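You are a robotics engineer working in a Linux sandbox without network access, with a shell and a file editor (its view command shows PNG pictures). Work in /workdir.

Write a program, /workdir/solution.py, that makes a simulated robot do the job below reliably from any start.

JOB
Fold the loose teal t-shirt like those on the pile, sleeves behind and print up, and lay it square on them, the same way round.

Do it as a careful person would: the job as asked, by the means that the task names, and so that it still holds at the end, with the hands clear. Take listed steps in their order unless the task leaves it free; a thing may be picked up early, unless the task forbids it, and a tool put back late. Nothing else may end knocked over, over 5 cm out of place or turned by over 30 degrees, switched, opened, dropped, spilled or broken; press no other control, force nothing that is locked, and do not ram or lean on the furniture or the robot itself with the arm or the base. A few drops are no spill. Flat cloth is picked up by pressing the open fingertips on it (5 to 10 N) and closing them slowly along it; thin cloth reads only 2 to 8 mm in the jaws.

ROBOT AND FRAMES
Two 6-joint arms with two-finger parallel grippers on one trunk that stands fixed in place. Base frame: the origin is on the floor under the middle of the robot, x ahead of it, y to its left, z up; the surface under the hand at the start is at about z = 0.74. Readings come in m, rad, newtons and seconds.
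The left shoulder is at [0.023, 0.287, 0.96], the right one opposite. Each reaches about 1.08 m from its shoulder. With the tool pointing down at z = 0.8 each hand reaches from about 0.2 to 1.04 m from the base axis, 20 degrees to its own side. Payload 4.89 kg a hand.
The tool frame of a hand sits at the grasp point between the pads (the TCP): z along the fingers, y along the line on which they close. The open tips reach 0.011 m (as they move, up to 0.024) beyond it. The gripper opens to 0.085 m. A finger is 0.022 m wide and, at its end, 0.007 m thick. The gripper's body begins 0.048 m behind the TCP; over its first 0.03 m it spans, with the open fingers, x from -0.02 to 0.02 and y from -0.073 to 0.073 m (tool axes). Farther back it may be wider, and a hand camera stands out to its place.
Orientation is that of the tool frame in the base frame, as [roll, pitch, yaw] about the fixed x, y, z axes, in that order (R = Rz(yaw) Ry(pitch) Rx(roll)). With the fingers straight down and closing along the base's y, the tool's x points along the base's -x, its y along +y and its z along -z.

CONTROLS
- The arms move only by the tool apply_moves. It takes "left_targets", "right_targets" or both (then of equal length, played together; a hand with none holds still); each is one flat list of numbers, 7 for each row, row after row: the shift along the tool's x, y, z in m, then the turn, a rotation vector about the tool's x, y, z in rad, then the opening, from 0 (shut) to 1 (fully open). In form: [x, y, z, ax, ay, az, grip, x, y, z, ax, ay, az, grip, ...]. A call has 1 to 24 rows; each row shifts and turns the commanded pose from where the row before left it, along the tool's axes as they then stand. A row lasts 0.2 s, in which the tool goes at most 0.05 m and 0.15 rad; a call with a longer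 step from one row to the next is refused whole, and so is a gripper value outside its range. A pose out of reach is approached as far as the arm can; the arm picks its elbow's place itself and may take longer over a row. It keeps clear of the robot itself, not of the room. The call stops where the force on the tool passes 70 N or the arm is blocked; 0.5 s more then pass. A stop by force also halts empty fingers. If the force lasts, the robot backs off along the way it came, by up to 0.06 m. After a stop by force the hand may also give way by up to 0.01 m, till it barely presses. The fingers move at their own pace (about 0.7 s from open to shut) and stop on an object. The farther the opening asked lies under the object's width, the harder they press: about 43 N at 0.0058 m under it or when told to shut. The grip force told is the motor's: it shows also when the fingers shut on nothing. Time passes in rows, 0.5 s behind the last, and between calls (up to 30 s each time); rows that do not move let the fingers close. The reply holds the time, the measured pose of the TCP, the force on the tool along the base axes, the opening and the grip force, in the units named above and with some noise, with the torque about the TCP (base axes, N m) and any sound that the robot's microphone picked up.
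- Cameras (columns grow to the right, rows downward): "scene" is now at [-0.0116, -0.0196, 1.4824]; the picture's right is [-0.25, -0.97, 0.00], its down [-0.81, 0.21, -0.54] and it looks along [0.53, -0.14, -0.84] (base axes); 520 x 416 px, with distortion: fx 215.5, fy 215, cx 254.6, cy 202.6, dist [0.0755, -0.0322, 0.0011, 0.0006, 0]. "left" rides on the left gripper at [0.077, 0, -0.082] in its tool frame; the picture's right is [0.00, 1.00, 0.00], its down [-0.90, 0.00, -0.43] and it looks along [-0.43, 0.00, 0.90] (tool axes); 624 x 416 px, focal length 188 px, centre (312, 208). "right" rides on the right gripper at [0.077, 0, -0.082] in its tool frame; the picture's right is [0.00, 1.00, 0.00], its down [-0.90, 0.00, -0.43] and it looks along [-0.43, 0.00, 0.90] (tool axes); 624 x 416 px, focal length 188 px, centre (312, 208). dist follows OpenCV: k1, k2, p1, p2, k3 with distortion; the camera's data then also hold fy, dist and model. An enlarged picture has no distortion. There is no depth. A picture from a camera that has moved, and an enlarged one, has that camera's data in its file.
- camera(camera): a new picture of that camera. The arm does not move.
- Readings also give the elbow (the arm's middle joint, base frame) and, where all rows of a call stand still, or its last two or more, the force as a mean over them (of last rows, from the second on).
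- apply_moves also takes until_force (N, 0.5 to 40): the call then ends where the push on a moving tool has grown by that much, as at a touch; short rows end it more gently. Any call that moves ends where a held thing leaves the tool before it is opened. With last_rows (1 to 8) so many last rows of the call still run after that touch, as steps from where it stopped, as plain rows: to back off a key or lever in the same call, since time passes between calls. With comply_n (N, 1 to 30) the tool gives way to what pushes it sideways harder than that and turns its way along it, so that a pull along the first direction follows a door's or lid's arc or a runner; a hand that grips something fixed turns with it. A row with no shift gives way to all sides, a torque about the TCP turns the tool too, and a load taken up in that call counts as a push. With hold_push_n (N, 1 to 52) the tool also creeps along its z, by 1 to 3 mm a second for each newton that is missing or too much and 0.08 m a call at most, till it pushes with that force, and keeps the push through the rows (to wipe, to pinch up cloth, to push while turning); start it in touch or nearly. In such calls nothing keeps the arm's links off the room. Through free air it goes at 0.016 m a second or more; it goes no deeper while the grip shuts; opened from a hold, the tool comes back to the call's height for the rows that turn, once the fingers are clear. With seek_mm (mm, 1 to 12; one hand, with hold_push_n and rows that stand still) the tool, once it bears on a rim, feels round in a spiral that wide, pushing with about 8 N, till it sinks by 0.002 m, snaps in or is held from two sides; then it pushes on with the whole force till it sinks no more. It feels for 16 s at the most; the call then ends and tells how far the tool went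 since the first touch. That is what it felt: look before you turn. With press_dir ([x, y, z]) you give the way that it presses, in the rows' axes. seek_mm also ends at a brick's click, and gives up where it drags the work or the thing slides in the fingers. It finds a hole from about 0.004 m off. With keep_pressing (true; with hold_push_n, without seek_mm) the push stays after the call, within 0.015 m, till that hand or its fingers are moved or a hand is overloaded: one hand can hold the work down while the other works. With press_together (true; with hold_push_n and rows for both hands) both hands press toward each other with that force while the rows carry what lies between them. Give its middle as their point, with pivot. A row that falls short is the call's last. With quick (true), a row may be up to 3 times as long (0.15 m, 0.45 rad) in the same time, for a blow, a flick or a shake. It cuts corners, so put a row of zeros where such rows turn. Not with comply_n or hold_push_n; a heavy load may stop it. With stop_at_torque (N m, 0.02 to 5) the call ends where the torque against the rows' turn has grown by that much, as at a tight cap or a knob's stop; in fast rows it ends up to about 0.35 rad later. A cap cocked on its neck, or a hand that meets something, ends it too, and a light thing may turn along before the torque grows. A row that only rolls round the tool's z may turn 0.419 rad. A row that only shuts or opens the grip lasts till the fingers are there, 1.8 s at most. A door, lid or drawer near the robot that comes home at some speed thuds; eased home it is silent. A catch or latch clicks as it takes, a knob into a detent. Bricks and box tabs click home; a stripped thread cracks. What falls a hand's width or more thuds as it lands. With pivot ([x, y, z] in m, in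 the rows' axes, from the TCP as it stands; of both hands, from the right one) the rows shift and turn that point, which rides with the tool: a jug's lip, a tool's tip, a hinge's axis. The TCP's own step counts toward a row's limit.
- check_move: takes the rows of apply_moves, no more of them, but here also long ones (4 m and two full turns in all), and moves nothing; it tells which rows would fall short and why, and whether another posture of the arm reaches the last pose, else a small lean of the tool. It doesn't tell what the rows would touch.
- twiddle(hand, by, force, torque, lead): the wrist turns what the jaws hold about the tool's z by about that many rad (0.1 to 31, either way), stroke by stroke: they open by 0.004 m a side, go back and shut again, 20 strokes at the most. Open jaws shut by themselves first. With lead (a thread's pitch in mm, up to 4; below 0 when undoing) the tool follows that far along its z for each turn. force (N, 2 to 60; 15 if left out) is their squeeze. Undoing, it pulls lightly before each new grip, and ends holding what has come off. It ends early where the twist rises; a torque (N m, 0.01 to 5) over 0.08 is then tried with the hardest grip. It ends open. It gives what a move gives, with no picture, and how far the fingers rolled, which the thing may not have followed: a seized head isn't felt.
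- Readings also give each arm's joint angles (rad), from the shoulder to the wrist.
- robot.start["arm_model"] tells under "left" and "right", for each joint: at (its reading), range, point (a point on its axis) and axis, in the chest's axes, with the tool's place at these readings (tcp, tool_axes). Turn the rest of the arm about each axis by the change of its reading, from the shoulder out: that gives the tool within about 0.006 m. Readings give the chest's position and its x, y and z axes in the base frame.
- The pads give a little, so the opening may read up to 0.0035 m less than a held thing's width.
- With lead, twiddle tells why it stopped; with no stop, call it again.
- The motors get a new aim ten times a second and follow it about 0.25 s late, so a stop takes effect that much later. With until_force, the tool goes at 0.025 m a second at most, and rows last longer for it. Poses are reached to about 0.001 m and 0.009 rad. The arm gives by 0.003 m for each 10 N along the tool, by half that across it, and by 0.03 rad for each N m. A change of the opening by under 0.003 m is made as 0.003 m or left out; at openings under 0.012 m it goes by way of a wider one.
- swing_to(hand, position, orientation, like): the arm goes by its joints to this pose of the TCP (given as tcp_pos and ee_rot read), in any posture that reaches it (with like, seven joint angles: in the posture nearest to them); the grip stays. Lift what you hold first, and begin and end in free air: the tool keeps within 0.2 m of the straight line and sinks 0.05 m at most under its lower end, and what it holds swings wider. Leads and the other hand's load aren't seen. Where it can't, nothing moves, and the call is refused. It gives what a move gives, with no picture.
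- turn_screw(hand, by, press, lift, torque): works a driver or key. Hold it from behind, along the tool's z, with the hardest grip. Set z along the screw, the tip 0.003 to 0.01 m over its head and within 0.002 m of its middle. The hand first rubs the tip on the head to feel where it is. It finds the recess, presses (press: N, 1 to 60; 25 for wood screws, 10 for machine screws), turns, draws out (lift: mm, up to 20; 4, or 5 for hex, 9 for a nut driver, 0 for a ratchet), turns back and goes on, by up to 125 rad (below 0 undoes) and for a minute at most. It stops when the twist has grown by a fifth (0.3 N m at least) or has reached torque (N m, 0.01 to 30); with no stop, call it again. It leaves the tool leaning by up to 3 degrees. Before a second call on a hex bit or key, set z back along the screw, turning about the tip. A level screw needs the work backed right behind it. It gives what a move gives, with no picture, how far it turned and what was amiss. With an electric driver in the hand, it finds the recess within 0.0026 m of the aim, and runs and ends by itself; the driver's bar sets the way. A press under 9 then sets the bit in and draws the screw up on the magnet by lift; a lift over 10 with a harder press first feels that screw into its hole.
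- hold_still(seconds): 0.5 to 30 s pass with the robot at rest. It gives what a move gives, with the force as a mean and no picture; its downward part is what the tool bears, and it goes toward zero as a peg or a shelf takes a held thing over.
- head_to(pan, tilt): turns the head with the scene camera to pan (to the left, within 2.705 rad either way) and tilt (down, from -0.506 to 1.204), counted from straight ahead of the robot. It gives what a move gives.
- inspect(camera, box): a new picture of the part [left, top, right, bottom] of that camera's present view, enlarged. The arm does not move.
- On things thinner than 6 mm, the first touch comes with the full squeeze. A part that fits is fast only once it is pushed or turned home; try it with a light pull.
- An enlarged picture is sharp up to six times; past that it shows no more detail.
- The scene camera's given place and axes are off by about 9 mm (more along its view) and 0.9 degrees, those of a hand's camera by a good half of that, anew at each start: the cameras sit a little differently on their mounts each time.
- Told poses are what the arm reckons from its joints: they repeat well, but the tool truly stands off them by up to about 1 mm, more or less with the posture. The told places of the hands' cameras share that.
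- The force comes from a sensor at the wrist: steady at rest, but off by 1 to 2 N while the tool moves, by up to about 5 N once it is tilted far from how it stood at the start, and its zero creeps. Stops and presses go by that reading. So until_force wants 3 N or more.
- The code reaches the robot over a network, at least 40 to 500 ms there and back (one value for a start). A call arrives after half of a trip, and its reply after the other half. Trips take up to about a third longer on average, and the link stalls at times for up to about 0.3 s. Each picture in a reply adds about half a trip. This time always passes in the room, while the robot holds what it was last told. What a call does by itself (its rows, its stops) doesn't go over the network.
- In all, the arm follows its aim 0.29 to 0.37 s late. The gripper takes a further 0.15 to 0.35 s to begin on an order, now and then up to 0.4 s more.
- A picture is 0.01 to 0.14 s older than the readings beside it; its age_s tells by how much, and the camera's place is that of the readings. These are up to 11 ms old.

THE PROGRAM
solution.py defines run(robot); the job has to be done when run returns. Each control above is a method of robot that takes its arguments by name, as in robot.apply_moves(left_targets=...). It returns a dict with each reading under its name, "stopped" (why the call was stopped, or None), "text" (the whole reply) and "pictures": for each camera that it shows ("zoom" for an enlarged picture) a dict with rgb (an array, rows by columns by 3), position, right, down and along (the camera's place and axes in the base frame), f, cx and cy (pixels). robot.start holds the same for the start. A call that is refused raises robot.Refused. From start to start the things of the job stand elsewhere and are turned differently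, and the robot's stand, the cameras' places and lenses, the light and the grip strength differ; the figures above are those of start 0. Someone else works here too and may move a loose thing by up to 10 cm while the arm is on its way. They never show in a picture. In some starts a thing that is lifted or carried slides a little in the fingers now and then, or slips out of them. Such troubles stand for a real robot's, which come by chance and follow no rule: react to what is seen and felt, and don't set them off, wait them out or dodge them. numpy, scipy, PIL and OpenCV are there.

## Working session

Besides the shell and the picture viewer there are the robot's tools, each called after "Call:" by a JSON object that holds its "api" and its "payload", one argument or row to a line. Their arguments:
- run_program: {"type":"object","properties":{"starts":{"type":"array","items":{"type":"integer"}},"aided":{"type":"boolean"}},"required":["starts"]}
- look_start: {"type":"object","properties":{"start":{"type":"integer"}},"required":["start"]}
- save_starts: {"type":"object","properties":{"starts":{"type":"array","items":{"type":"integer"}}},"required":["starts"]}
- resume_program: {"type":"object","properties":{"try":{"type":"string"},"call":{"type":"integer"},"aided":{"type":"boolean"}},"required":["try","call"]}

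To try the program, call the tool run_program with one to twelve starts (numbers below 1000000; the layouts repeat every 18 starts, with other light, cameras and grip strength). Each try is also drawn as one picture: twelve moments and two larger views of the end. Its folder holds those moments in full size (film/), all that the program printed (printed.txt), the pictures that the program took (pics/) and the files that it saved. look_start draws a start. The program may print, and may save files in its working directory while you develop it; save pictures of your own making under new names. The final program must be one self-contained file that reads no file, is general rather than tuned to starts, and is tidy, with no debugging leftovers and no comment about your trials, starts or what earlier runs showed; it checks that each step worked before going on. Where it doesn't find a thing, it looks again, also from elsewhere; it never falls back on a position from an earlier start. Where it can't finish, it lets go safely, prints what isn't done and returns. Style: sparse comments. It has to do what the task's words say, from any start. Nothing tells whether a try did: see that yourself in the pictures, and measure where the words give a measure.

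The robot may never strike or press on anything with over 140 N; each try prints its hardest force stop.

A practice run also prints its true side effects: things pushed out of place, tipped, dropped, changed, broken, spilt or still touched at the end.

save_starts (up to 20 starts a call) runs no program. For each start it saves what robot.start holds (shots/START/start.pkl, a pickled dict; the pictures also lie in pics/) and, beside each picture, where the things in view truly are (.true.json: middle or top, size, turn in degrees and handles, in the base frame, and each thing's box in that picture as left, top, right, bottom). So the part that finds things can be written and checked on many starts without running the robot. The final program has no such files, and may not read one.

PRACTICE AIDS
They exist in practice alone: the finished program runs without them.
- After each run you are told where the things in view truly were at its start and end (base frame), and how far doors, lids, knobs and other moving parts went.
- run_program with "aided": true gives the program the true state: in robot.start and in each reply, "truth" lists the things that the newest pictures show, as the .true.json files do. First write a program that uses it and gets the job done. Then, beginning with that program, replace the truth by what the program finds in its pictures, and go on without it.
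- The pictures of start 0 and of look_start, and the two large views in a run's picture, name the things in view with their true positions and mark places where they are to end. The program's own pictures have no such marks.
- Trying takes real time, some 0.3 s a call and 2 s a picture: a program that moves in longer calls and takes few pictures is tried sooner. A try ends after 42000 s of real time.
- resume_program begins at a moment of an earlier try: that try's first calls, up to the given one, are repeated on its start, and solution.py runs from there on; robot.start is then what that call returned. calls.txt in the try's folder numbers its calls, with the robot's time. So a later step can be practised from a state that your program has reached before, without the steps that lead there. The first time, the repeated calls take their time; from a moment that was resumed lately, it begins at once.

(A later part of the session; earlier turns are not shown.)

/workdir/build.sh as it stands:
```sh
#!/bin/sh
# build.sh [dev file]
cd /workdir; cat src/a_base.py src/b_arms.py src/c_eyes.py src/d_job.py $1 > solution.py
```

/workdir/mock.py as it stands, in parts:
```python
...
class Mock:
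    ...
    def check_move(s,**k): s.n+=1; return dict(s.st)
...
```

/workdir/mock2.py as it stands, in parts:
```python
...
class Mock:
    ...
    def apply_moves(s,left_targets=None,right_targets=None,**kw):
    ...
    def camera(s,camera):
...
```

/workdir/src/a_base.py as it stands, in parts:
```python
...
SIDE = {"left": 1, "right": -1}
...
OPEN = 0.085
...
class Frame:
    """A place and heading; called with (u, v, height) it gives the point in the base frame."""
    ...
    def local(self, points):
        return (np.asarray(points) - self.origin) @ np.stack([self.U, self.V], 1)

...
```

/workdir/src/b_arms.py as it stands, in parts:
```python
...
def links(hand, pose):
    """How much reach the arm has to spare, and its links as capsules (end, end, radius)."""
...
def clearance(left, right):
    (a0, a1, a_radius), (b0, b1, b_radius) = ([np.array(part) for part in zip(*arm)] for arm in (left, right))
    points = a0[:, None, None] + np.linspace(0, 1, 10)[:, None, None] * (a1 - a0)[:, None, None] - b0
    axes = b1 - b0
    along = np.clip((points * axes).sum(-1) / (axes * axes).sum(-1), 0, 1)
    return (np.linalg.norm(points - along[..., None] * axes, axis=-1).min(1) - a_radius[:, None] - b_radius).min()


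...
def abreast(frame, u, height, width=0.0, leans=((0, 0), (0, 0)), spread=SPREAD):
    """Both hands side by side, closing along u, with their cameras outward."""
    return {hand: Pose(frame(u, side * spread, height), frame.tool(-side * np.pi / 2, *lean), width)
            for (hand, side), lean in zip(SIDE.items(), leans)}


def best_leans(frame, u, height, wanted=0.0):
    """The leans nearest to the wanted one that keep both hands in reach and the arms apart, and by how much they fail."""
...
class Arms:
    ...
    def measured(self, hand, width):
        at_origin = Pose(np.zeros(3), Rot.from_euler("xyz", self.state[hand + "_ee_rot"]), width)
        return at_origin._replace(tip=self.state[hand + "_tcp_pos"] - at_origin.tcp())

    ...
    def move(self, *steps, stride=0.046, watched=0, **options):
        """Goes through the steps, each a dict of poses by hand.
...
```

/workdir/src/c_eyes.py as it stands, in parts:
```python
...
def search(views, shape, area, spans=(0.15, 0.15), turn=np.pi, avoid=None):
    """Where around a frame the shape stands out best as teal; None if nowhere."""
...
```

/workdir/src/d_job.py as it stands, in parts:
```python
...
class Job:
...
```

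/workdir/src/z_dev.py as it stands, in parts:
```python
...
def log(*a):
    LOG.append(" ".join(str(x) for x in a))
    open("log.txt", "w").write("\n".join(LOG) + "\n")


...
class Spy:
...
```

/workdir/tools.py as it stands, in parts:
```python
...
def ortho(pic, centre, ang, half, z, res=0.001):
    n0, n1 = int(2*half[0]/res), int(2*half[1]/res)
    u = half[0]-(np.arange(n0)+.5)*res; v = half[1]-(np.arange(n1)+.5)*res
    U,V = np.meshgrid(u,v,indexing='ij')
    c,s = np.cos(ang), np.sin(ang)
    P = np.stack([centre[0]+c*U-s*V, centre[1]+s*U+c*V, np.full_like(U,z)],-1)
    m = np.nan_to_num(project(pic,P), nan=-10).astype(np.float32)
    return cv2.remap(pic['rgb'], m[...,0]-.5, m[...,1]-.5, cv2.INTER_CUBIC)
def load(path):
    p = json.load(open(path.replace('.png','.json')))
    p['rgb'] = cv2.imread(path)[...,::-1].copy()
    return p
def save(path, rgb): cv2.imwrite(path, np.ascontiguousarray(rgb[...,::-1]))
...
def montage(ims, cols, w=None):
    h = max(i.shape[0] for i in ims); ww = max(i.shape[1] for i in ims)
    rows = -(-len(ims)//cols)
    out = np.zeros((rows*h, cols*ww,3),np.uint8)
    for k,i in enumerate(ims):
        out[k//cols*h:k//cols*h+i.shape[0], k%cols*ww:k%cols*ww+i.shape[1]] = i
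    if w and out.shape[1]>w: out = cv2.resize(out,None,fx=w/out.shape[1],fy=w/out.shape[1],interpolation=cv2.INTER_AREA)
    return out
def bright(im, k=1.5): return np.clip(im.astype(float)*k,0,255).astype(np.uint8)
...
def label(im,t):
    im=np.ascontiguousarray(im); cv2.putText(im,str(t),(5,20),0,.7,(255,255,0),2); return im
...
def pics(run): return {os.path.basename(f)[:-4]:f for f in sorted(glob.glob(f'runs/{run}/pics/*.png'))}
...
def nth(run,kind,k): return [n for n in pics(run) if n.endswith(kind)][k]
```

View /workdir/v/a.png

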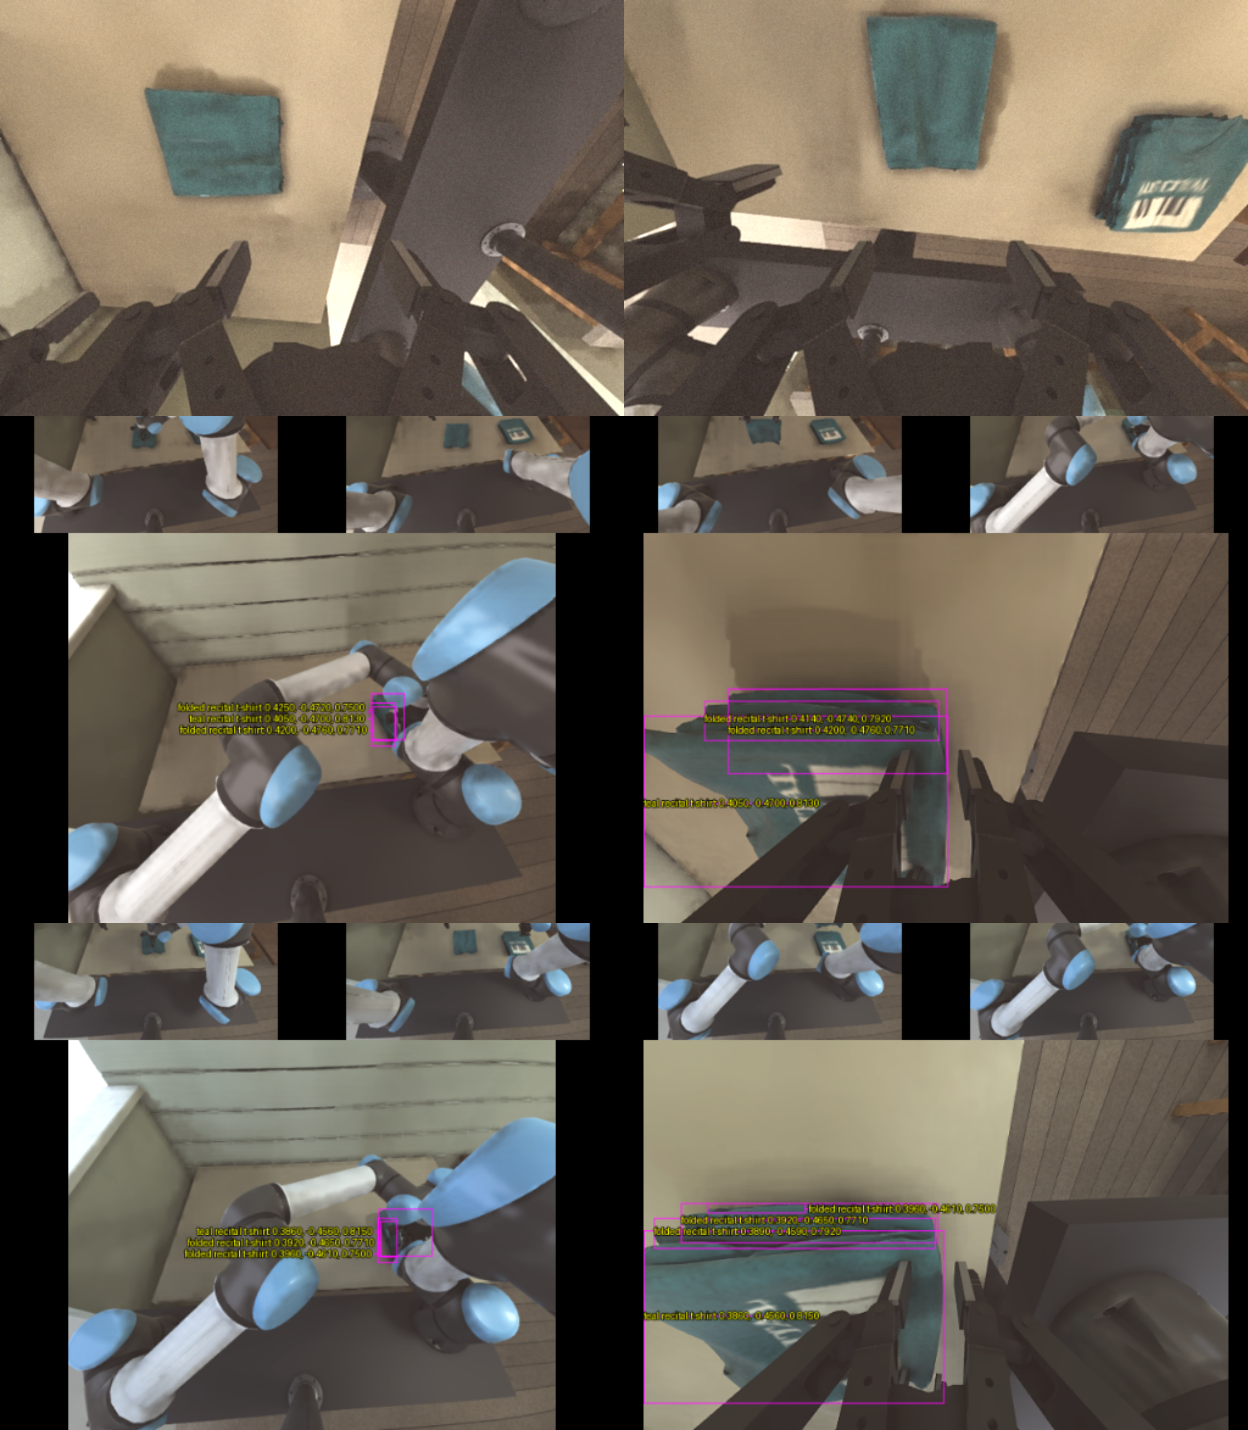

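```bash
cd /workdir; for s in 108 109 110 104 105 116 117 114; do echo "== $s $(head -1 runs/009_start$s/log.txt)"; grep "^TRUTH end" runs/009_start$s/log.txt | cut -c10-; done; echo; for s in 108 109 110 111 113 100 104 105 116 117 114; do echo "== $s"; grep "^LOCATE" runs/009_start$s/log.txt | sed 's/.*in table//' | tail -3 | tr '\n' ';'; echo; grep "^TRUTH the folded" runs/009_start$s/log.txt | sed 's/.*top/top/; s/own.*//' ; done
```

```text
== 108 TUNE {'lean': 0.26, 'release': 0.022, 'bite': 0.04, 'twist': 10}
 centre [-0.018, 0.002, 0.015] top 0.04 neck [0.098, -0.006, 0.002] corners [[-0.12, -0.096, 0.007], [0.081, -0.102, 0.007], [0.103, 0.094, 0.014], [-0.114, 0.1, 0.027]] own [[0.076, 0.059, 0.006], [0.061, -0.047, 0.001], [0.025, 0.051, 0.031], [0.027, -0.032, 0.013]]
== 109 TUNE {'lean': 0.26, 'release': 0.018, 'bite': 0.04, 'twist': 10}
 centre [-0.001, -0.001, 0.012] top 0.032 neck [0.123, -0.01, -0.001] corners [[-0.113, -0.099, 0.022], [0.114, -0.104, 0.015], [0.106, 0.12, -0.0], [-0.112, 0.089, 0.017]] own [[0.12, 0.082, 0.005], [0.11, -0.075, 0.007], [0.033, 0.046, 0.012], [0.048, -0.043, 0.007]]
== 110 TUNE {'lean': 0.26, 'release': 0.028, 'bite': 0.04, 'twist': 10}
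 centre [-0.008, -0.0, 0.01] top 0.032 neck [0.113, -0.013, 0.002] corners [[-0.117, -0.095, 0.028], [0.105, -0.104, 0.026], [0.104, 0.114, 0.011], [-0.118, 0.09, 0.017]] own [[0.112, 0.082, 0.005], [0.117, -0.066, 0.006], [0.035, 0.049, 0.011], [0.031, -0.028, 0.006]]
== 104 TUNE {'lean': 0.26, 'release': 0.028, 'bite': 0.04, 'twist': 10}
 centre [-0.018, -0.002, 0.012] top 0.038 neck [0.104, -0.007, 0.003] corners [[-0.122, -0.101, 0.026], [0.084, -0.115, 0.003], [0.091, 0.107, 0.008], [-0.124, 0.087, 0.013]] own [[0.102, 0.057, 0.002], [0.103, -0.076, 0.011], [0.021, 0.028, 0.012], [0.034, -0.03, 0.004]]
== 105 TUNE {'lean': 0.6, 'release': 0.018, 'bite': 0.04, 'twist': 10}
 centre [-0.013, -0.004, 0.012] top 0.035 neck [0.103, -0.009, 0.005] corners [[-0.118, -0.1, 0.008], [0.096, -0.111, 0.006], [0.099, 0.099, 0.01], [-0.122, 0.098, 0.009]] own [[0.104, 0.043, 0.004], [0.115, -0.074, 0.011], [0.029, 0.039, 0.015], [0.015, -0.054, 0.012]]
== 116 TUNE {'lean': 0.26, 'release': 0.022, 'bite': 0.034, 'twist': 10}
 centre [-0.01, 0.006, 0.011] top 0.031 neck [0.109, 0.018, 0.001] corners [[-0.127, 0.094, 0.019], [-0.111, -0.1, 0.025], [0.109, -0.094, 0.019], [0.086, 0.127, 0.01]] own [[0.098, 0.101, 0.003], [0.113, -0.071, 0.008], [0.046, 0.039, 0.015], [0.032, -0.03, 0.004]]
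== 117 TUNE {'lean': 0.6, 'release': 0.028, 'bite': 0.04, 'twist': 10}
 centre [-0.011, -0.001, 0.013] top 0.039 neck [0.115, -0.007, 0.002] corners [[-0.117, -0.097, 0.024], [0.097, -0.1, 0.003], [0.102, 0.114, 0.006], [-0.115, 0.095, 0.022]] own [[0.112, 0.084, 0.007], [0.091, -0.054, 0.012], [0.036, 0.043, 0.016], [0.042, -0.038, 0.02]]
== 114 TUNE {'lean': 0.26, 'release': 0.022, 'bite': 0.046, 'twist': 14}
 centre [-0.017, 0.0, 0.013] top 0.035 neck [0.107, 0.004, 0.003] corners [[-0.118, -0.101, 0.017], [0.101, -0.099, 0.016], [0.1, 0.099, 0.007], [-0.121, 0.098, 0.013]] own [[0.08, 0.046, 0.018], [0.094, -0.067, 0.008], [0.018, 0.053, 0.017], [0.014, -0.056, 0.011]]

== 108
 [-0.001, 0.001] -0.2 extent [-0.254, -0.1] [0.242, 0.1]; [0.14, 0.006] -6.8 extent [-0.12, -0.104] [0.116, 0.102]; [-0.062, -0.002] 178.8 extent [-0.122, -0.102] [0.114, 0.1];
top 0.03 neck [0.102, 0.004, 0.002] corners [[-0.118, -0.104, 0.019], [0.117, -0.087, 0.013], [0.113, 0.096, 0.014], [-0.121, 0.1, 0.007]] 
top 0.031 neck [0.098, 0.001, 0.002] corners [[0.114, -0.089, 0.012], [0.113, 0.088, 0.014], [-0.122, 0.102, 0.009], [-0.119, -0.101, 0.02]] 
== 109
 [-0.004, 0.002] 0.5 extent [-0.254, -0.1] [0.246, 0.1]; [0.117, 0.003] -1.0 extent [-0.122, -0.1] [0.118, 0.102]; [-0.065, 0.001] -179.6 extent [-0.122, -0.1] [0.114, 0.1];
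top 0.033 neck [0.109, -0.001, 0.002] corners [[-0.113, -0.103, 0.017], [0.116, -0.09, 0.013], [0.113, 0.094, 0.012], [-0.121, 0.099, 0.012]] 
top 0.034 neck [0.101, -0.006, 0.002] corners [[0.114, 0.083, 0.011], [-0.121, 0.1, 0.013], [-0.114, -0.1, 0.014], [0.115, -0.085, 0.013]] 
== 110
 [-0.002, -0.004] -0.1 extent [-0.256, -0.098] [0.244, 0.098]; [0.143, 0.004] -5.5 extent [-0.12, -0.102] [0.118, 0.1]; [-0.064, 0.001] 177.3 extent [-0.122, -0.1] [0.118, 0.1];
top 0.043 neck [0.104, 0.007, 0.002] corners [[-0.118, 0.098, 0.023], [-0.104, -0.101, 0.036], [0.118, -0.095, 0.012], [0.114, 0.099, 0.023]] 
top 0.043 neck [0.103, 0.006, 0.002] corners [[0.117, -0.095, 0.014], [0.115, 0.097, 0.018], [-0.119, 0.097, 0.023], [-0.101, -0.101, 0.008]] 
== 111
 [-0.003, -0.001] 0.4 extent [-0.254, -0.102] [0.242, 0.1]; [0.118, -0.001] 1.6 extent [-0.12, -0.1] [0.118, 0.104]; [-0.062, -0.003] 178.5 extent [-0.122, -0.1] [0.114, 0.102];
top 0.032 neck [0.109, -0.003, 0.002] corners [[-0.116, 0.105, 0.014], [-0.117, -0.099, 0.019], [0.118, -0.093, 0.017], [0.112, 0.099, 0.017]] 
top 0.033 neck [0.105, -0.006, 0.002] corners [[0.117, -0.091, 0.015], [0.11, 0.093, 0.017], [-0.12, 0.102, 0.014], [-0.116, -0.098, 0.021]] 
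== 113
 [-0.002, -0.001] 0.4 extent [-0.254, -0.1] [0.242, 0.1]; [0.12, -0.0] 0.9 extent [-0.12, -0.1] [0.118, 0.102]; [-0.063, -0.002] 179.5 extent [-0.122, -0.1] [0.114, 0.1];
top 0.037 neck [0.107, -0.003, 0.002] corners [[-0.109, 0.101, 0.02], [-0.117, -0.101, 0.023], [0.117, -0.095, 0.012], [0.115, 0.097, 0.018]] 
top 0.038 neck [0.104, -0.003, 0.002] corners [[0.116, -0.091, 0.012], [0.114, 0.092, 0.018], [-0.111, 0.101, 0.021], [-0.116, -0.098, 0.023]] 
== 100
 [-0.002, 0.001] -0.2 extent [-0.256, -0.102] [0.242, 0.098]; [0.154, 0.001] -2.2 extent [-0.12, -0.102] [0.12, 0.102]; [-0.06, -0.001] 176.9 extent [-0.122, -0.1] [0.116, 0.1];
top 0.034 neck [0.105, 0.002, 0.002] corners [[-0.117, -0.103, 0.018], [0.12, -0.094, 0.014], [0.117, 0.086, 0.01], [-0.118, 0.101, 0.019]] 
top 0.033 neck [0.104, 0.003, 0.002] corners [[0.118, 0.085, 0.008], [-0.119, 0.102, 0.019], [-0.113, -0.099, 0.02], [0.12, -0.091, 0.012]] 
== 104
 [-0.002, 0.002] -0.3 extent [-0.254, -0.102] [0.242, 0.102]; [0.133, 0.001] -1.5 extent [-0.12, -0.106] [0.118, 0.102]; [-0.065, 0.004] 179.2 extent [-0.122, -0.104] [0.114, 0.102];
top 0.032 neck [0.105, 0.001, 0.002] corners [[-0.119, -0.105, 0.018], [0.113, -0.098, 0.005], [0.117, 0.097, 0.02], [-0.116, 0.1, 0.004]] 
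top 0.033 neck [0.098, 0.004, 0.002] corners [[0.113, 0.096, 0.019], [-0.122, 0.103, 0.005], [-0.117, -0.099, 0.018], [0.112, -0.09, 0.007]] 
== 105
 [-0.003, 0.002] -0.3 extent [-0.252, -0.1] [0.244, 0.096]; [0.124, 0.002] -0.7 extent [-0.12, -0.102] [0.12, 0.1]; [-0.067, 0.005] 177.7 extent [-0.122, -0.1] [0.116, 0.1];
top 0.036 neck [0.104, -0.001, 0.002] corners [[-0.116, 0.099, 0.004], [-0.117, -0.102, 0.023], [0.119, -0.093, 0.01], [0.118, 0.096, 0.023]] 
top 0.037 neck [0.095, 0.006, 0.002] corners [[0.118, -0.083, 0.01], [0.114, 0.095, 0.022], [-0.123, 0.101, 0.005], [-0.113, -0.098, 0.024]] 
== 116
 [-0.003, -0.001] 0.4 extent [-0.254, -0.102] [0.244, 0.1]; [0.141, -0.005] 4.8 extent [-0.122, -0.104] [0.116, 0.104]; [-0.065, -0.001] 177.5 extent [-0.122, -0.102] [0.114, 0.102];
top 0.034 neck [0.109, -0.003, 0.002] corners [[-0.12, 0.104, 0.012], [-0.114, -0.1, 0.005], [0.116, -0.098, 0.009], [0.116, 0.1, 0.02]] 
top 0.035 neck [0.106, -0.004, 0.002] corners [[0.113, -0.098, 0.009], [0.113, 0.097, 0.018], [-0.122, 0.103, 0.013], [-0.114, -0.1, 0.005]] 
== 117
 [-0.004, 0.0] 0.4 extent [-0.254, -0.1] [0.246, 0.1]; [0.115, -0.0] 1.0 extent [-0.122, -0.1] [0.116, 0.102]; [-0.067, -0.001] 177.8 extent [-0.124, -0.1] [0.114, 0.1];
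top 0.034 neck [0.108, -0.003, 0.002] corners [[-0.113, -0.099, 0.005], [0.117, -0.09, 0.014], [0.11, 0.098, 0.016], [-0.119, 0.105, 0.012]] 
top 0.037 neck [0.098, -0.004, 0.011] corners [[0.106, 0.086, 0.018], [-0.123, 0.1, 0.011], [-0.111, -0.101, 0.006], [0.117, -0.081, 0.013]] 
== 114
 [-0.002, 0.003] -0.2 extent [-0.254, -0.1] [0.244, 0.098]; [0.117, 0.0] -0.6 extent [-0.122, -0.102] [0.118, 0.102]; [-0.074, -0.002] -175.6 extent [-0.124, -0.1] [0.106, 0.1];
top 0.03 neck [0.111, -0.002, 0.002] corners [[-0.119, -0.103, 0.008], [0.109, -0.094, 0.019], [0.113, 0.099, 0.012], [-0.12, 0.101, 0.011]] 
top 0.04 neck [0.092, -0.007, 0.002] corners [[0.104, -0.083, 0.023], [0.104, 0.088, 0.011], [-0.127, 0.099, 0.012], [-0.12, -0.095, 0.008]] 
```

```bash
cd /workdir; cut -c1-170 runs/009_start104/log.txt | grep -v " pic \|TRUTH" | head -90
```

```text
TUNE {'lean': 0.26, 'release': 0.028, 'bite': 0.04, 'twist': 10}
  3 t=4.6 look_down<survey | l z=1.0505 F=[0.4, 0.5, -0.5] w=0.0853 | r z=1.0505 F=[0.5, -0.9, -0.1] w=0.0853 
  6 t=7.8 touch<survey | l z=0.7895 F=[-0.1, 0.0, -0.6] w=0.0 
  7 t=10.8 touch<survey | l z=0.7637 F=[-0.3, 0.3, -0.3] w=0.0 stopped in row 11 (left hand): the force on the tool changed by as much as was asked; the commanded pose no
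  8 t=11.8 touch<survey | l z=0.7894 F=[0.2, 0.8, -1.1] w=0.0 
  9 t=14.2 look_down<survey | l z=1.0508 F=[0.3, 0.3, -0.5] w=0.0853 | r z=1.0505 F=[0.1, -0.9, 0.2] w=0.0853 
  12 t=18.3 look_down<survey | l z=0.9312 F=[0.0, -0.1, -0.3] w=0.0853 | r z=0.9308 F=[0.7, -0.5, 0.1] w=0.0853 
  15 t=22.4 look_down<survey | l z=0.9705 F=[0.2, 0.4, -0.9] w=0.0853 | r z=0.9707 F=[0.7, -0.4, 0.0] w=0.0853 
  18 t=26.6 look_down<survey | l z=1.0202 F=[0.0, 0.2, -1.0] w=0.0853 | r z=1.0205 F=[0.2, -0.5, 0.1] w=0.0853 
   fit survey share 0.97 moved 0.0047
SURVEY [0.4973, 0.0229, 0.7398, -0.0244] MOUNTS {'left': [0.0051, 0.00141, 0.00687, 0.01055, -0.00476, 0.00246], 'right': [-0.00364, 0.00269, -0.00307, 0.00453, 0.00428, 
  21 t=29.1 look_down<locate | l z=1.0198 F=[0.0, 0.7, -0.9] w=0.0853 | r z=1.0192 F=[0.5, -0.3, 0.3] w=0.0853 
   fit locate share 1.0 moved 0.001
LOCATE the shirt [0.4969, 0.0232, 0.7398, -0.0239] in table [-0.0, 0.0] 0.0 extent [-0.25, -0.278] [0.244, 0.278]
  24 t=33.6 fold_side | l z=0.9527 F=[-0.5, 0.4, -1.4] w=0.0353 | r z=0.952 F=[0.9, -0.9, 0.3] w=0.0353 
  25 t=36.3 pinch<fold<fold_side | l z=0.813 F=[0.6, 0.2, -0.3] w=0.0353 | r z=0.8121 F=[0.6, -0.5, 0.1] w=0.0353 
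   fit unmoved<pinch<fold<fold_side share 0.94 moved 0.0032
  28 t=39.7 press<pinch<fold<fold_side | l z=0.7649 F=[-0.5, 0.2, 4.7] w=0.0332 | r z=0.7649 F=[-0.5, -0.7, 6.7] w=0.0357 
  29 t=42.5 pinch<fold<fold_side | l z=0.766 F=[0.0, 2.4, 5.3] w=0.0032 | r z=0.7661 F=[0.5, 1.7, 6.7] w=0.0048 
  30 t=45.8 carry<fold<fold_side | l z=0.7755 F=[-0.5, -0.7, 0.2] w=0.0032 | r z=0.7729 F=[0.3, -0.1, 1.3] w=0.0048 
  31 t=49.1 fold<fold_side | l z=0.8645 F=[0.0, 0.7, -0.3] w=0.0252 | r z=0.8622 F=[-0.2, -0.2, -0.7] w=0.0248 
  32 t=51.2 fold_side | l z=0.9527 F=[0.6, 0.3, -1.3] w=0.0332 | r z=0.9513 F=[0.3, 0.1, -0.2] w=0.0349 
  33 t=54.4 look_down<locate<fold_side | l z=1.0198 F=[0.5, 0.6, -1.2] w=0.0853 | r z=1.0195 F=[-0.1, -0.6, -0.4] w=0.0853 
   fit locate<fold_side share 0.59 moved 0.0043
   fit locate<fold_side share 1.0 moved 0.0041
LOCATE the shirt [0.4971, 0.0273, 0.7398, -0.0201] in table [-0.0, 0.004] 0.2 extent [-0.256, -0.278] [0.244, 0.1]
  36 t=59.3 fold_side | l z=0.9523 F=[0.3, 0.4, 0.0] w=0.0353 | r z=0.9523 F=[0.3, -0.4, -0.2] w=0.0357 
  37 t=62.0 pinch<fold<fold_side | l z=0.8125 F=[0.6, 0.5, -0.4] w=0.0353 | r z=0.8129 F=[0.9, -0.7, 0.0] w=0.0323 
   fit unmoved<pinch<fold<fold_side share 0.88 moved 0.0039
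  40 t=64.6 press<pinch<fold<fold_side | l z=0.7649 F=[-1.6, 0.8, 6.3] w=0.0357 | r z=0.7654 F=[-0.7, -0.8, 6.9] w=0.0328 
  41 t=67.3 pinch<fold<fold_side | l z=0.7661 F=[1.0, -1.3, 5.1] w=0.0032 | r z=0.7661 F=[1.0, -2.7, 6.7] w=0.0032 
  42 t=70.7 carry<fold<fold_side | l z=0.7743 F=[-0.3, 0.4, 1.1] w=0.0032 | r z=0.7787 F=[0.2, -0.1, 1.3] w=0.0032 
  43 t=74.0 fold<fold_side | l z=0.8629 F=[0.5, -0.1, -1.1] w=0.0252 | r z=0.8684 F=[0.8, -0.5, 0.0] w=0.0252 
  44 t=76.1 fold_side | l z=0.9522 F=[0.2, -0.2, -0.5] w=0.0353 | r z=0.9522 F=[-0.3, -0.3, 0.2] w=0.0353 
  45 t=79.2 look_down<locate<fold_side | l z=1.0206 F=[0.1, 0.1, -0.7] w=0.0848 | r z=1.0194 F=[0.8, -0.3, 0.1] w=0.0853 
   fit locate<fold_side share 0.57 moved 0.0234
   fit locate<fold_side share 1.0 moved 0.0047
LOCATE the shirt [0.4956, 0.0249, 0.7398, -0.03] in table [-0.002, 0.002] -0.3 extent [-0.254, -0.102] [0.242, 0.102]
  48 t=83.7 pinch<fold<fold_hem | l z=0.8129 F=[0.6, 0.9, -0.2] w=0.0372 | r z=0.8123 F=[1.1, 0.5, 0.0] w=0.0367 
   fit unmoved<pinch<fold<fold_hem share 0.97 moved 0.0055
  51 t=86.2 press<pinch<fold<fold_hem | l z=0.7655 F=[0.3, 0.8, 6.5] w=0.0376 | r z=0.7655 F=[1.2, -2.5, 10.3] w=0.0372 
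  52 t=89.6 pinch<fold<fold_hem | l z=0.7675 F=[0.0, 0.2, 8.3] w=0.0036 | r z=0.7674 F=[-2.8, -0.2, 10.8] w=0.0057 
  53 t=93.7 carry<fold<fold_hem | l z=0.7769 F=[-0.8, 0.6, 2.7] w=0.0036 | r z=0.776 F=[1.2, 0.5, 2.0] w=0.0032 
  54 t=97.1 fold<fold_hem | l z=0.865 F=[0.0, -0.1, -0.2] w=0.0256 | r z=0.865 F=[0.8, -1.1, 0.1] w=0.0252 
  55 t=99.0 look_down<locate<fold_hem | l z=1.0201 F=[0.0, 1.0, -0.3] w=0.0853 | r z=1.0193 F=[0.1, 0.0, 0.1] w=0.0848 
   fit locate<fold_hem share 0.9 moved 0.0097
LOCATE the folded shirt [0.6298, 0.0208, 0.7398, -0.0511] in table [0.133, 0.001] -1.5 extent [-0.12, -0.106] [0.118, 0.102]
  59 t=102.7 turn_round | l z=0.9491 F=[0.4, 0.5, 0.1] w=0.0853 | r z=0.8559 F=[0.2, -1.1, 0.7] w=0.0848 
   fit unmoved<turn_round share 0.98 moved 0.0109
  62 t=105.7 turn_round | r z=0.758 F=[0.1, -0.5, 6.1] w=0.0857 
  63 t=107.2 turn_round | r z=0.7575 F=[-1.0, -0.8, 9.2] w=0.0857 
  64 t=113.0 turn_round | r z=0.7559 F=[3.1, 0.1, 10.5] w=0.0871 
  65 t=114.3 turn_round | r z=0.8384 F=[0.8, -0.4, -0.1] w=0.0848 stopped in row 3 (right hand): the held thing left the tool; the commanded pose is now the measured one
  66 t=117.7 turn_round | r z=0.9503 F=[0.2, 0.1, -0.9] w=0.0848 
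  67 t=120.8 look_down<locate<turn_round | l z=1.0202 F=[0.1, 0.9, -0.8] w=0.0853 | r z=1.021 F=[0.9, -0.2, -0.3] w=0.0848 
   fit locate<turn_round share 1.0 moved 0.007
LOCATE the folded shirt [0.4324, 0.0282, 0.7398, 3.1035] in table [-0.065, 0.004] 179.2 extent [-0.122, -0.104] [0.114, 0.102]
  71 t=124.9 look_at_pile<survey_pile | r z=1.0618 F=[1.3, 0.7, -0.3] w=0.0848 
   fit survey_pile share 0.99 moved 0.0045
  73 t=128.0 touch<survey_pile | r z=0.8656 F=[0.9, -0.9, 0.3] w=0.0 
  74 t=131.9 touch<survey_pile | r z=0.8256 F=[0.9, -0.5, 0.0] w=0.0 stopped in row 16 (right hand): the force on the tool changed by as much as was asked; the commanded 
  75 t=133.0 touch<survey_pile | r z=0.8644 F=[0.6, -0.8, 0.0] w=0.0 
  76 t=134.9 look_at_pile<survey_pile | r z=1.0645 F=[0.6, -0.9, 0.0] w=0.0853 
   fit survey_pile share 0.99 moved 0.0023
PILE [0.4669, -0.4835, 0.8027, -0.498]
   leans 0.0 0.0 [[0.0, -0.0], [0.0, 0.0]] 0.0
  78 t=138.9 pick_up | l z=0.9826 F=[0.5, 0.7, -0.3] w=0.0525 | r z=0.9841 F=[0.3, -0.8, 0.1] w=0.0521 
  79 t=140.8 pinch<pick_up | l z=0.8128 F=[-0.2, 0.9, 0.3] w=0.0525 | r z=0.8137 F=[0.8, -0.4, -0.2] w=0.0521 
   fit unmoved<pinch<pick_up share 0.98 moved 0.0037
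  82 t=143.4 press<pinch<pick_up | l z=0.7653 F=[0.7, 1.5, 6.6] w=0.0527 | r z=0.766 F=[1.3, 0.2, 5.1] w=0.0521 
  83 t=146.1 pinch<pick_up | l z=0.7689 F=[3.5, 1.0, 12.1] w=0.008 | r z=0.7693 F=[2.9, -1.2, 9.9] w=0.0076 
  84 t=149.5 carry<pick_up | l z=1.0659 F=[-0.5, -0.8, -0.8] w=0.0071 | r z=1.0666 F=[0.6, 0.4, -0.1] w=0.0076 
   leans 0.147 0.229 [[70.0, -7.0], [20.0, 0.0]] 0.0
   leans 0.0 0.0 [[0.0, -0.0], [0.0, 0.0]] 0.0
  86 t=156.1 carry<lay_down | l z=1.0521 F=[-5.1, -0.9, -1.4] w=0.0067 | r z=1.0648 F=[0.9, 0.6, -0.8] w=0.0076 
  87 t=157.6 carry<lay_down | l z=1.0518 F=[-5.1, -1.5, -2.6] w=0.0067 | r z=1.0645 F=[1.1, 0.1, 0.0] w=0.0076 
   leans 0.03 0.144 [[30.0, -0.0], [10.0, 0.0]] 0.0
   leans -0.085 0.018 [[10.0, -0.0], [10.0, 0.0]] 0.0
   leans -0.14 0.05 [[10.0, -0.0], [10.0, 0.0]] 0.0
  88 t=162.0 lay_down | l z=0.8468 F=[0.4, 0.0, 0.6] w=0.0067 | r z=0.8454 F=[1.4, -0.9, 1.4] w=0.0076 
  89 t=163.9 lay_down | l z=0.8563 F=[-0.3, 0.3, 0.3] w=0.0296 | r z=0.8542 F=[0.9, -0.3, 0.0] w=0.0304 
  90 t=165.0 lay_down | l z=0.8538 F=[-1.0, 1.0, 0.2] w=0.0296 | r z=0.8542 F=[0.6, -0.2, -0.2] w=0.0304 
  91 t=166.4 lay_down | l z=0.9065 F=[-0.8, -0.3, -1.1] w=0.0296 | r z=0.9059 F=[0.4, -1.0, 0.2] w=0.0304 
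  92 t=168.9 lay_down | l z=0.9736 F=[0.2, 0.3, -0.5] w=0.0853 
  93 t=171.1 look_at_pile<check | r z=1.0628 F=[0.8, -1.3, -0.1] w=0.0853 
PILE true in mine [0.0003, -0.0004] 0.5
```

```bash
cd /workdir; cat > rv.py <<'EOF'
"""review helpers for runs of the vision program"""
import re, ast
from tools import *
import importlib.util
def src():
    ns={}; exec(''.join(open(f'src/{f}.py').read() for f in('a_base','b_arms','c_eyes','d_job')),ns); return ns
X=src()
def info(run):
    L=open(f'runs/{run}/log.txt').read().split('\n'); d={'log':L}
    for l in L:
        if l.startswith('SURVEY'):
            a,b=l[7:].split(' MOUNTS '); a=ast.literal_eval(a); d['table']=X['Frame'](a[:3],a[3]); d['mounts']={k:np.array(v) for k,v in ast.literal_eval(b).items()}; d['mounts']['scene']=np.zeros(6)
        if l.startswith('PILE ['): a=ast.literal_eval(l[5:]); d['pile']=X['Frame'](a[:3],a[3])
        if l.startswith('LOCATE'): a=ast.literal_eval(re.search(r'\[.*?\]',l).group()); d.setdefault('seen',[]).append(X['Frame'](a[:3],a[3]))
    return d
def view(run,name,d): return X['View'](load(pics(run)[name]),name.split('_')[1],d['mounts'])
def top(run,name,d,F,h,half=(.16,.16),res=.0007,k=1.4):
    v=view(run,name,d); place,axes=v.camera(); p=dict(v.picture,position=place,right=axes[:,0],down=axes[:,1],along=axes[:,2])
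    return bright(ortho(p,F.origin,F.angle,half,F.origin[2]+h,res),k)
def box(im,hu,hv,half=(.16,.16),res=.0007,col=(255,255,0)):
    im=np.ascontiguousarray(im); cv2.rectangle(im,(int((half[1]-hv)/res),int((half[0]-hu)/res)),(int((half[1]+hv)/res),int((half[0]+hu)/res)),col,1); return im
def finals(runs,cols=4):
    ims=[]
    for r in runs:
        d=info(r)
        if 'pile' not in d: continue
        ims.append(label(box(top(r,nth(r,'right',-1),d,d['pile'],.012),.122,.1075),r.split('start')[1]))
    save('v/a.png',montage(ims,cols))
EOF
python3 -c "
from rv import *
finals([f'009_start{s}' for s in (108,109,110,104,105,116,117,114)])
"; for s in 108 109 110 104 105 116 117 114; do echo $s $(grep "leans" runs/009_start$s/log.txt | cut -c9- | sed 's/\.0\b//g' | tr -d '\n'); grep "pinch<pick_up\|carry<pick" runs/009_start$s/log.txt | tail -3 | sed 's/.*pick_up//' | tr -d '\n'; echo; done
```

```text
108 0 0 [[0, -0], [0, 0]] 0 0.147 0.229 [[70, -35], [20, 0]] 0.053 0.137 0.229 [[70, -35], [20, 0]] 0.047 0.127 0.229 [[60, -35], [20, 0]] 0.041 0.117 0.229 [[60, -35], [20, 0]] 0.034 0.107 0.229 [[60, -35], [20, 0]] 0.028 0.097 0.229 [[60, -35], [20, 0]] 0.022 0.087 0.229 [[60, -35], [20, 0]] 0.015 0.077 0.229 [[60, -35], [20, 0]] 0.009 0.067 0.229 [[60, -35], [20, 0]] 0.003 0 0 [[10, -0], [0, 0]] 0 0.03 0.144 [[40, -28], [10, 0]] 0 -0.085 0.018 [[30, -7], [10, 0]] 0 -0.14 0.05 [[20, -7], [10, 0]] 0
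 | l z=0.7659 F=[-0.1, 0.4, 5.2] w=0.0528 | r z=0.7654 F=[-0.1, -0.4, 4.7] w=0.0528  | l z=0.7699 F=[2.6, -0.2, 8.0] w=0.008 | r z=0.7687 F=[2.3, 0.5, 7.7] w=0.0076  | l z=1.0646 F=[-0.1, -0.6, -0.9] w=0.0072 | r z=1.0654 F=[-0.7, 0.4, -1.0] w=0.0072 
109 0 0 [[0, -0], [0, 0]] 0 0.147 0.229 [[60, -7], [20, 0]] 0 0 0 [[0, -0], [0, 0]] 0 0.03 0.144 [[30, -0], [10, 0]] 0 -0.085 0.018 [[10, -0], [10, 0]] 0 -0.14 0.05 [[10, -0], [10, 0]] 0
 | l z=0.765 F=[-0.1, 0.3, 8.6] w=0.0532 | r z=0.7651 F=[-0.5, -1.8, 7.4] w=0.0532  | l z=0.7689 F=[4.4, -2.2, 12.7] w=0.0071 | r z=0.7688 F=[2.9, -1.2, 11.9] w=0.0076  | l z=1.0626 F=[0.3, -0.1, -1.1] w=0.0064 | r z=1.0635 F=[0.2, -0.5, -1.1] w=0.0069 
110 0 0 [[0, -0], [0, 0]] 0 0.147 0.229 [[40, -0], [20, 0]] 0 0 0 [[0, -0], [0, 0]] 0 0.03 0.144 [[10, -0], [10, 0]] 0 -0.085 0.018 [[10, -0], [10, 0]] 0 -0.14 0.05 [[10, -0], [10, 0]] 0
 | l z=0.7654 F=[-1.1, 0.1, 9.3] w=0.0527 | r z=0.7658 F=[0.7, -0.5, 8.0] w=0.052  | l z=0.7692 F=[3.3, -1.3, 12.7] w=0.0075 | r z=0.7693 F=[3.0, 0.5, 10.4] w=0.0075  | l z=1.065 F=[0.1, -0.2, -1.1] w=0.0073 | r z=1.0655 F=[0.2, 0.8, -0.2] w=0.0073 
104 0 0 [[0, -0], [0, 0]] 0 0.147 0.229 [[70, -7], [20, 0]] 0 0 0 [[0, -0], [0, 0]] 0 0.03 0.144 [[30, -0], [10, 0]] 0 -0.085 0.018 [[10, -0], [10, 0]] 0 -0.14 0.05 [[10, -0], [10, 0]] 0
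 | l z=0.7653 F=[0.7, 1.5, 6.6] w=0.0527 | r z=0.766 F=[1.3, 0.2, 5.1] w=0.0521  | l z=0.7689 F=[3.5, 1.0, 12.1] w=0.008 | r z=0.7693 F=[2.9, -1.2, 9.9] w=0.0076  | l z=1.0659 F=[-0.5, -0.8, -0.8] w=0.0071 | r z=1.0666 F=[0.6, 0.4, -0.1] w=0.0076 
105 0 0 [[0, -0], [0, 0]] 0 0.147 0.229 [[50, -7], [20, 0]] 0 0 0 [[0, -0], [0, 0]] 0 0.03 0.144 [[30, -0], [30, 0]] 0 -0.085 0.018 [[20, -0], [20, 0]] 0 -0.14 0.05 [[10, -0], [20, 0]] 0
 | l z=0.7653 F=[0.1, 0.2, 7.7] w=0.0528 | r z=0.7659 F=[0.1, 0.0, 4.9] w=0.052  | l z=0.7698 F=[3.9, -0.2, 11.9] w=0.0084 | r z=0.7694 F=[2.2, 0.8, 8.9] w=0.0084  | l z=1.0638 F=[0.1, -0.8, -0.5] w=0.0079 | r z=1.0666 F=[-0.8, 0.7, -0.1] w=0.0079 
116 0 0 [[0, -0], [0, 0]] 0 0.147 0.235 [[20, -0], [20, 0]] 0 0 0 [[0, -0], [0, 0]] 0 0.03 0.147 [[10, -0], [10, 0]] 0 -0.091 0.018 [[10, -0], [10, 0]] 0 -0.146 0.05 [[10, -0], [10, 0]] 0
 | l z=0.7667 F=[0.6, 0.7, 8.2] w=0.0467 | r z=0.7668 F=[0.3, -0.3, 7.1] w=0.0467  | l z=0.7686 F=[4.5, 0.8, 12.8] w=0.0088 | r z=0.7695 F=[2.7, 1.0, 10.8] w=0.008  | l z=1.0726 F=[0.4, -0.2, 0.3] w=0.008 | r z=1.0725 F=[0.1, 1.2, -0.6] w=0.0072 
117 0 0 [[0, -0], [0, 0]] 0 0.147 0.229 [[50, -0], [20, 0]] 0 0 0 [[0, -0], [0, 0]] 0 0.03 0.144 [[30, -0], [30, 0]] 0 -0.085 0.018 [[30, -0], [10, 0]] 0 -0.14 0.05 [[30, -0], [10, 0]] 0
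 | l z=0.765 F=[0.0, -0.3, 8.5] w=0.0527 | r z=0.7653 F=[0.5, -0.2, 6.8] w=0.0521  | l z=0.7685 F=[3.6, -0.2, 10.8] w=0.008 | r z=0.7692 F=[2.8, 1.2, 9.0] w=0.008  | l z=1.0634 F=[0.4, -0.5, -0.7] w=0.0071 | r z=1.0661 F=[-0.3, 0.2, -0.2] w=0.0076 
114 0 0 [[0, -0], [0, 0]] 0 0.147 0.223 [[60, -0], [20, 0]] 0 0 0 [[0, -0], [0, 0]] 0 0.03 0.142 [[20, -0], [10, 0]] 0 -0.079 0.018 [[10, -0], [10, 0]] 0 -0.134 0.05 [[10, -0], [10, 0]] 0
 | l z=0.7637 F=[0.0, 1.2, 8.1] w=0.0583 | r z=0.7645 F=[0.5, 0.1, 6.9] w=0.058  | l z=0.7692 F=[4.0, -1.0, 13.2] w=0.0094 | r z=0.7693 F=[3.3, 1.6, 9.8] w=0.0086  | l z=1.0602 F=[0.1, -0.3, -1.0] w=0.0079 | r z=1.06 F=[0.4, 0.3, -1.0] w=0.0083 
```

View /workdir/v/a.png

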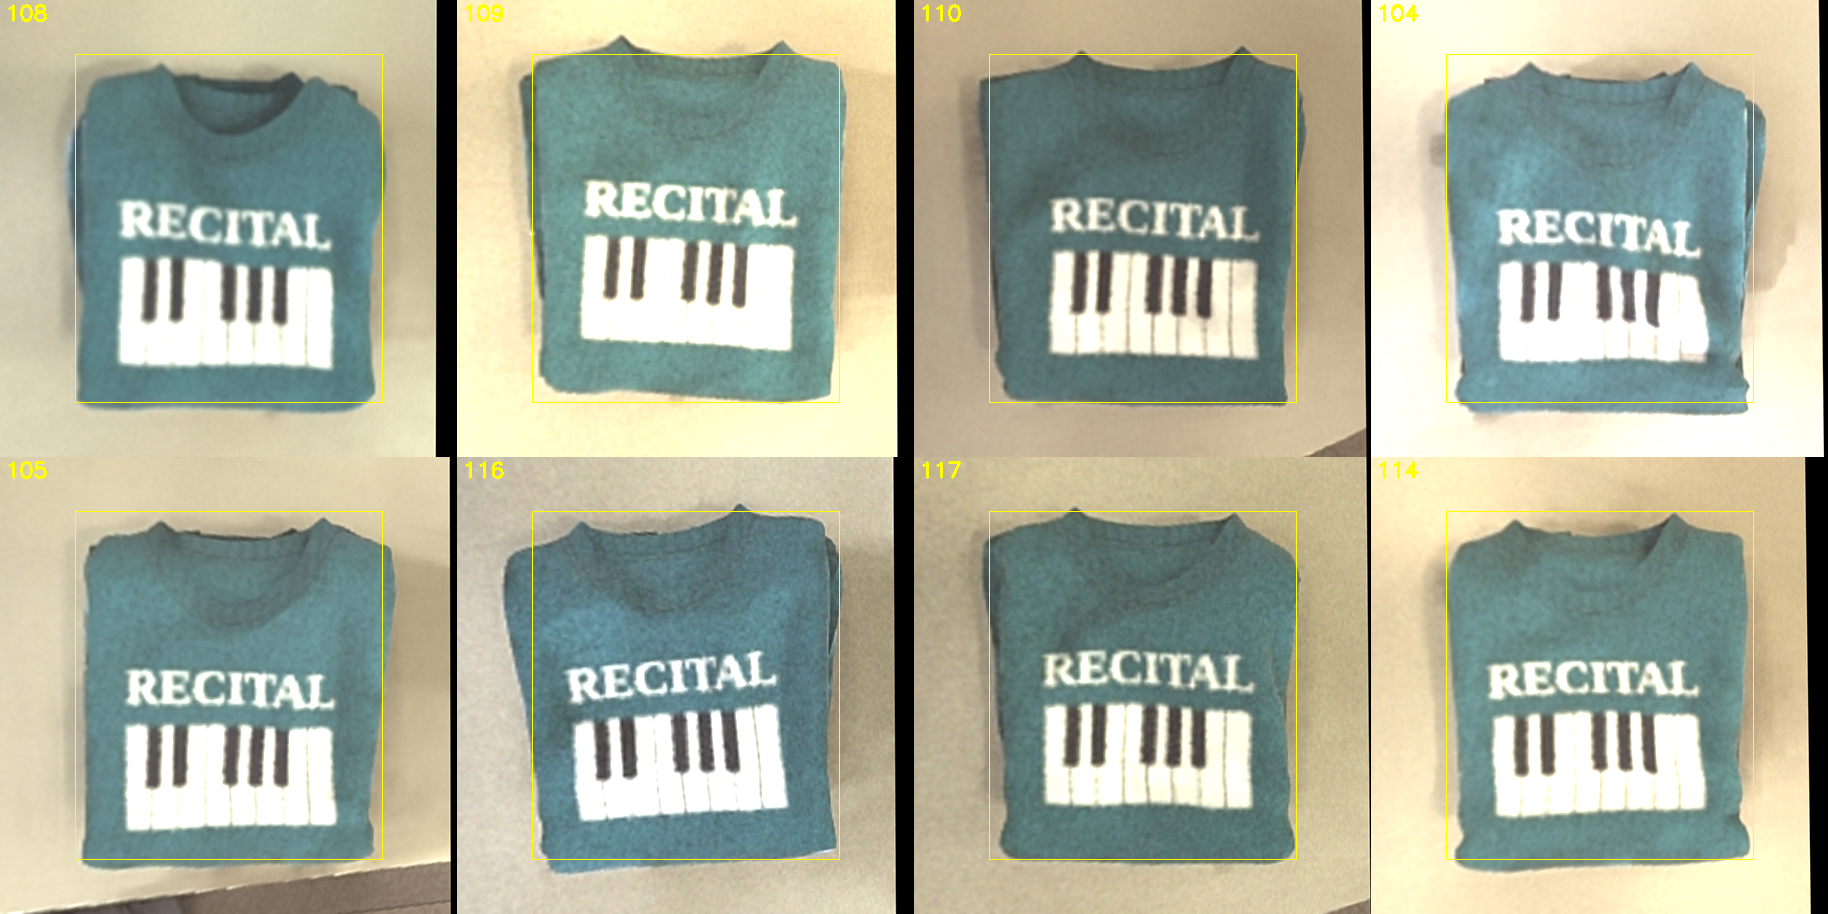

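```bash
cd /workdir; cat > exp/probe.py <<'EOF'


def run(robot):
    job = Job(Spy(robot))
    arms = job.arms
    t = max([t for t in robot.start["truth"] if "size" in t], key=lambda t: t["centre"][2])
    pile = Frame([*t["centre"][:2], 0.802], np.radians(t["yaw"] + 90))

    def state(tag):
        s = arms.state
        log("STATE", tag, {k: s[k] for k in ("left_joint angles", "right_joint angles", "left_gripper_width", "stopped")}, "TEXT", s["text"][:260].replace("\n", " / ") if tag[0] == "!" else "")
    F = Frame((0.5, -0.1, 0.802), 0)
    arms.move(abreast(F, 0, 0.2, 0.02))
    home = best_leans(pile, 0.03, 0.14, 0.0)[0]
    arms.move(abreast(pile, 0.03, 0.14, 0.02, home))
    for name, leans in (("0/0", [(0, 0), (0, 0)]), ("-20/0", [(-20, 0), (0, 0)]), ("-30/-15", [(-30, 0), (-15, 0)]), ("-10/10", [(-10, 0), (10, 0)]), ("-20,10/-10,-10", [(-20, 10), (-10, -10)]), ("-20,-14/0,10", [(-20, -14), (0, 10)])):
        leans = np.radians(leans)
        try:
            arms.move(abreast(pile, 0.0, 0.03, 0.025, leans))
        except GiveUp as e:
            log("start failed", name, e); state("!")
            arms.move(abreast(pile, 0.03, 0.14, 0.02, home))
            continue
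        rows = arms.rows(enumerate([abreast(pile, -0.23, 0.03, 0.025, leans)]), 0.01)
        args = {}
        for h in SIDE:
            args[h + "_targets"] = [float(x) for _ in range(23) for x in (*arms.aim[h].rot.inv().apply(-0.01 * pile.U), 0, 0, 0, 0.025 / OPEN)]
        out = robot.check_move(**args)
        log("CHECK", name, {k: v for k, v in out.items() if k not in arms.state}, out["text"][:500].replace("\n", " / "))
        arms.state = robot.apply_moves(**args)
        arms.aim = {h: arms.measured(h, 0.025) for h in SIDE}
        log("REACHED", name, {h: pile.local(arms.aim[h].tip).round(3).tolist() for h in SIDE}, [round(float(links(h, arms.aim[h])[0]), 3) for h in SIDE], round(float(clearance(*[links(h, arms.aim[h])[1] for h in SIDE])), 3))
        state("!" + name)
        arms.move(abreast(pile, 0.0, 0.03, 0.025, leans))
    arms.move(abreast(pile, 0.03, 0.14, 0.02, home))
EOF
./build.sh "src/z_dev.py exp/probe.py"; python3 -c "import solution"
```

```text
(no output)
```

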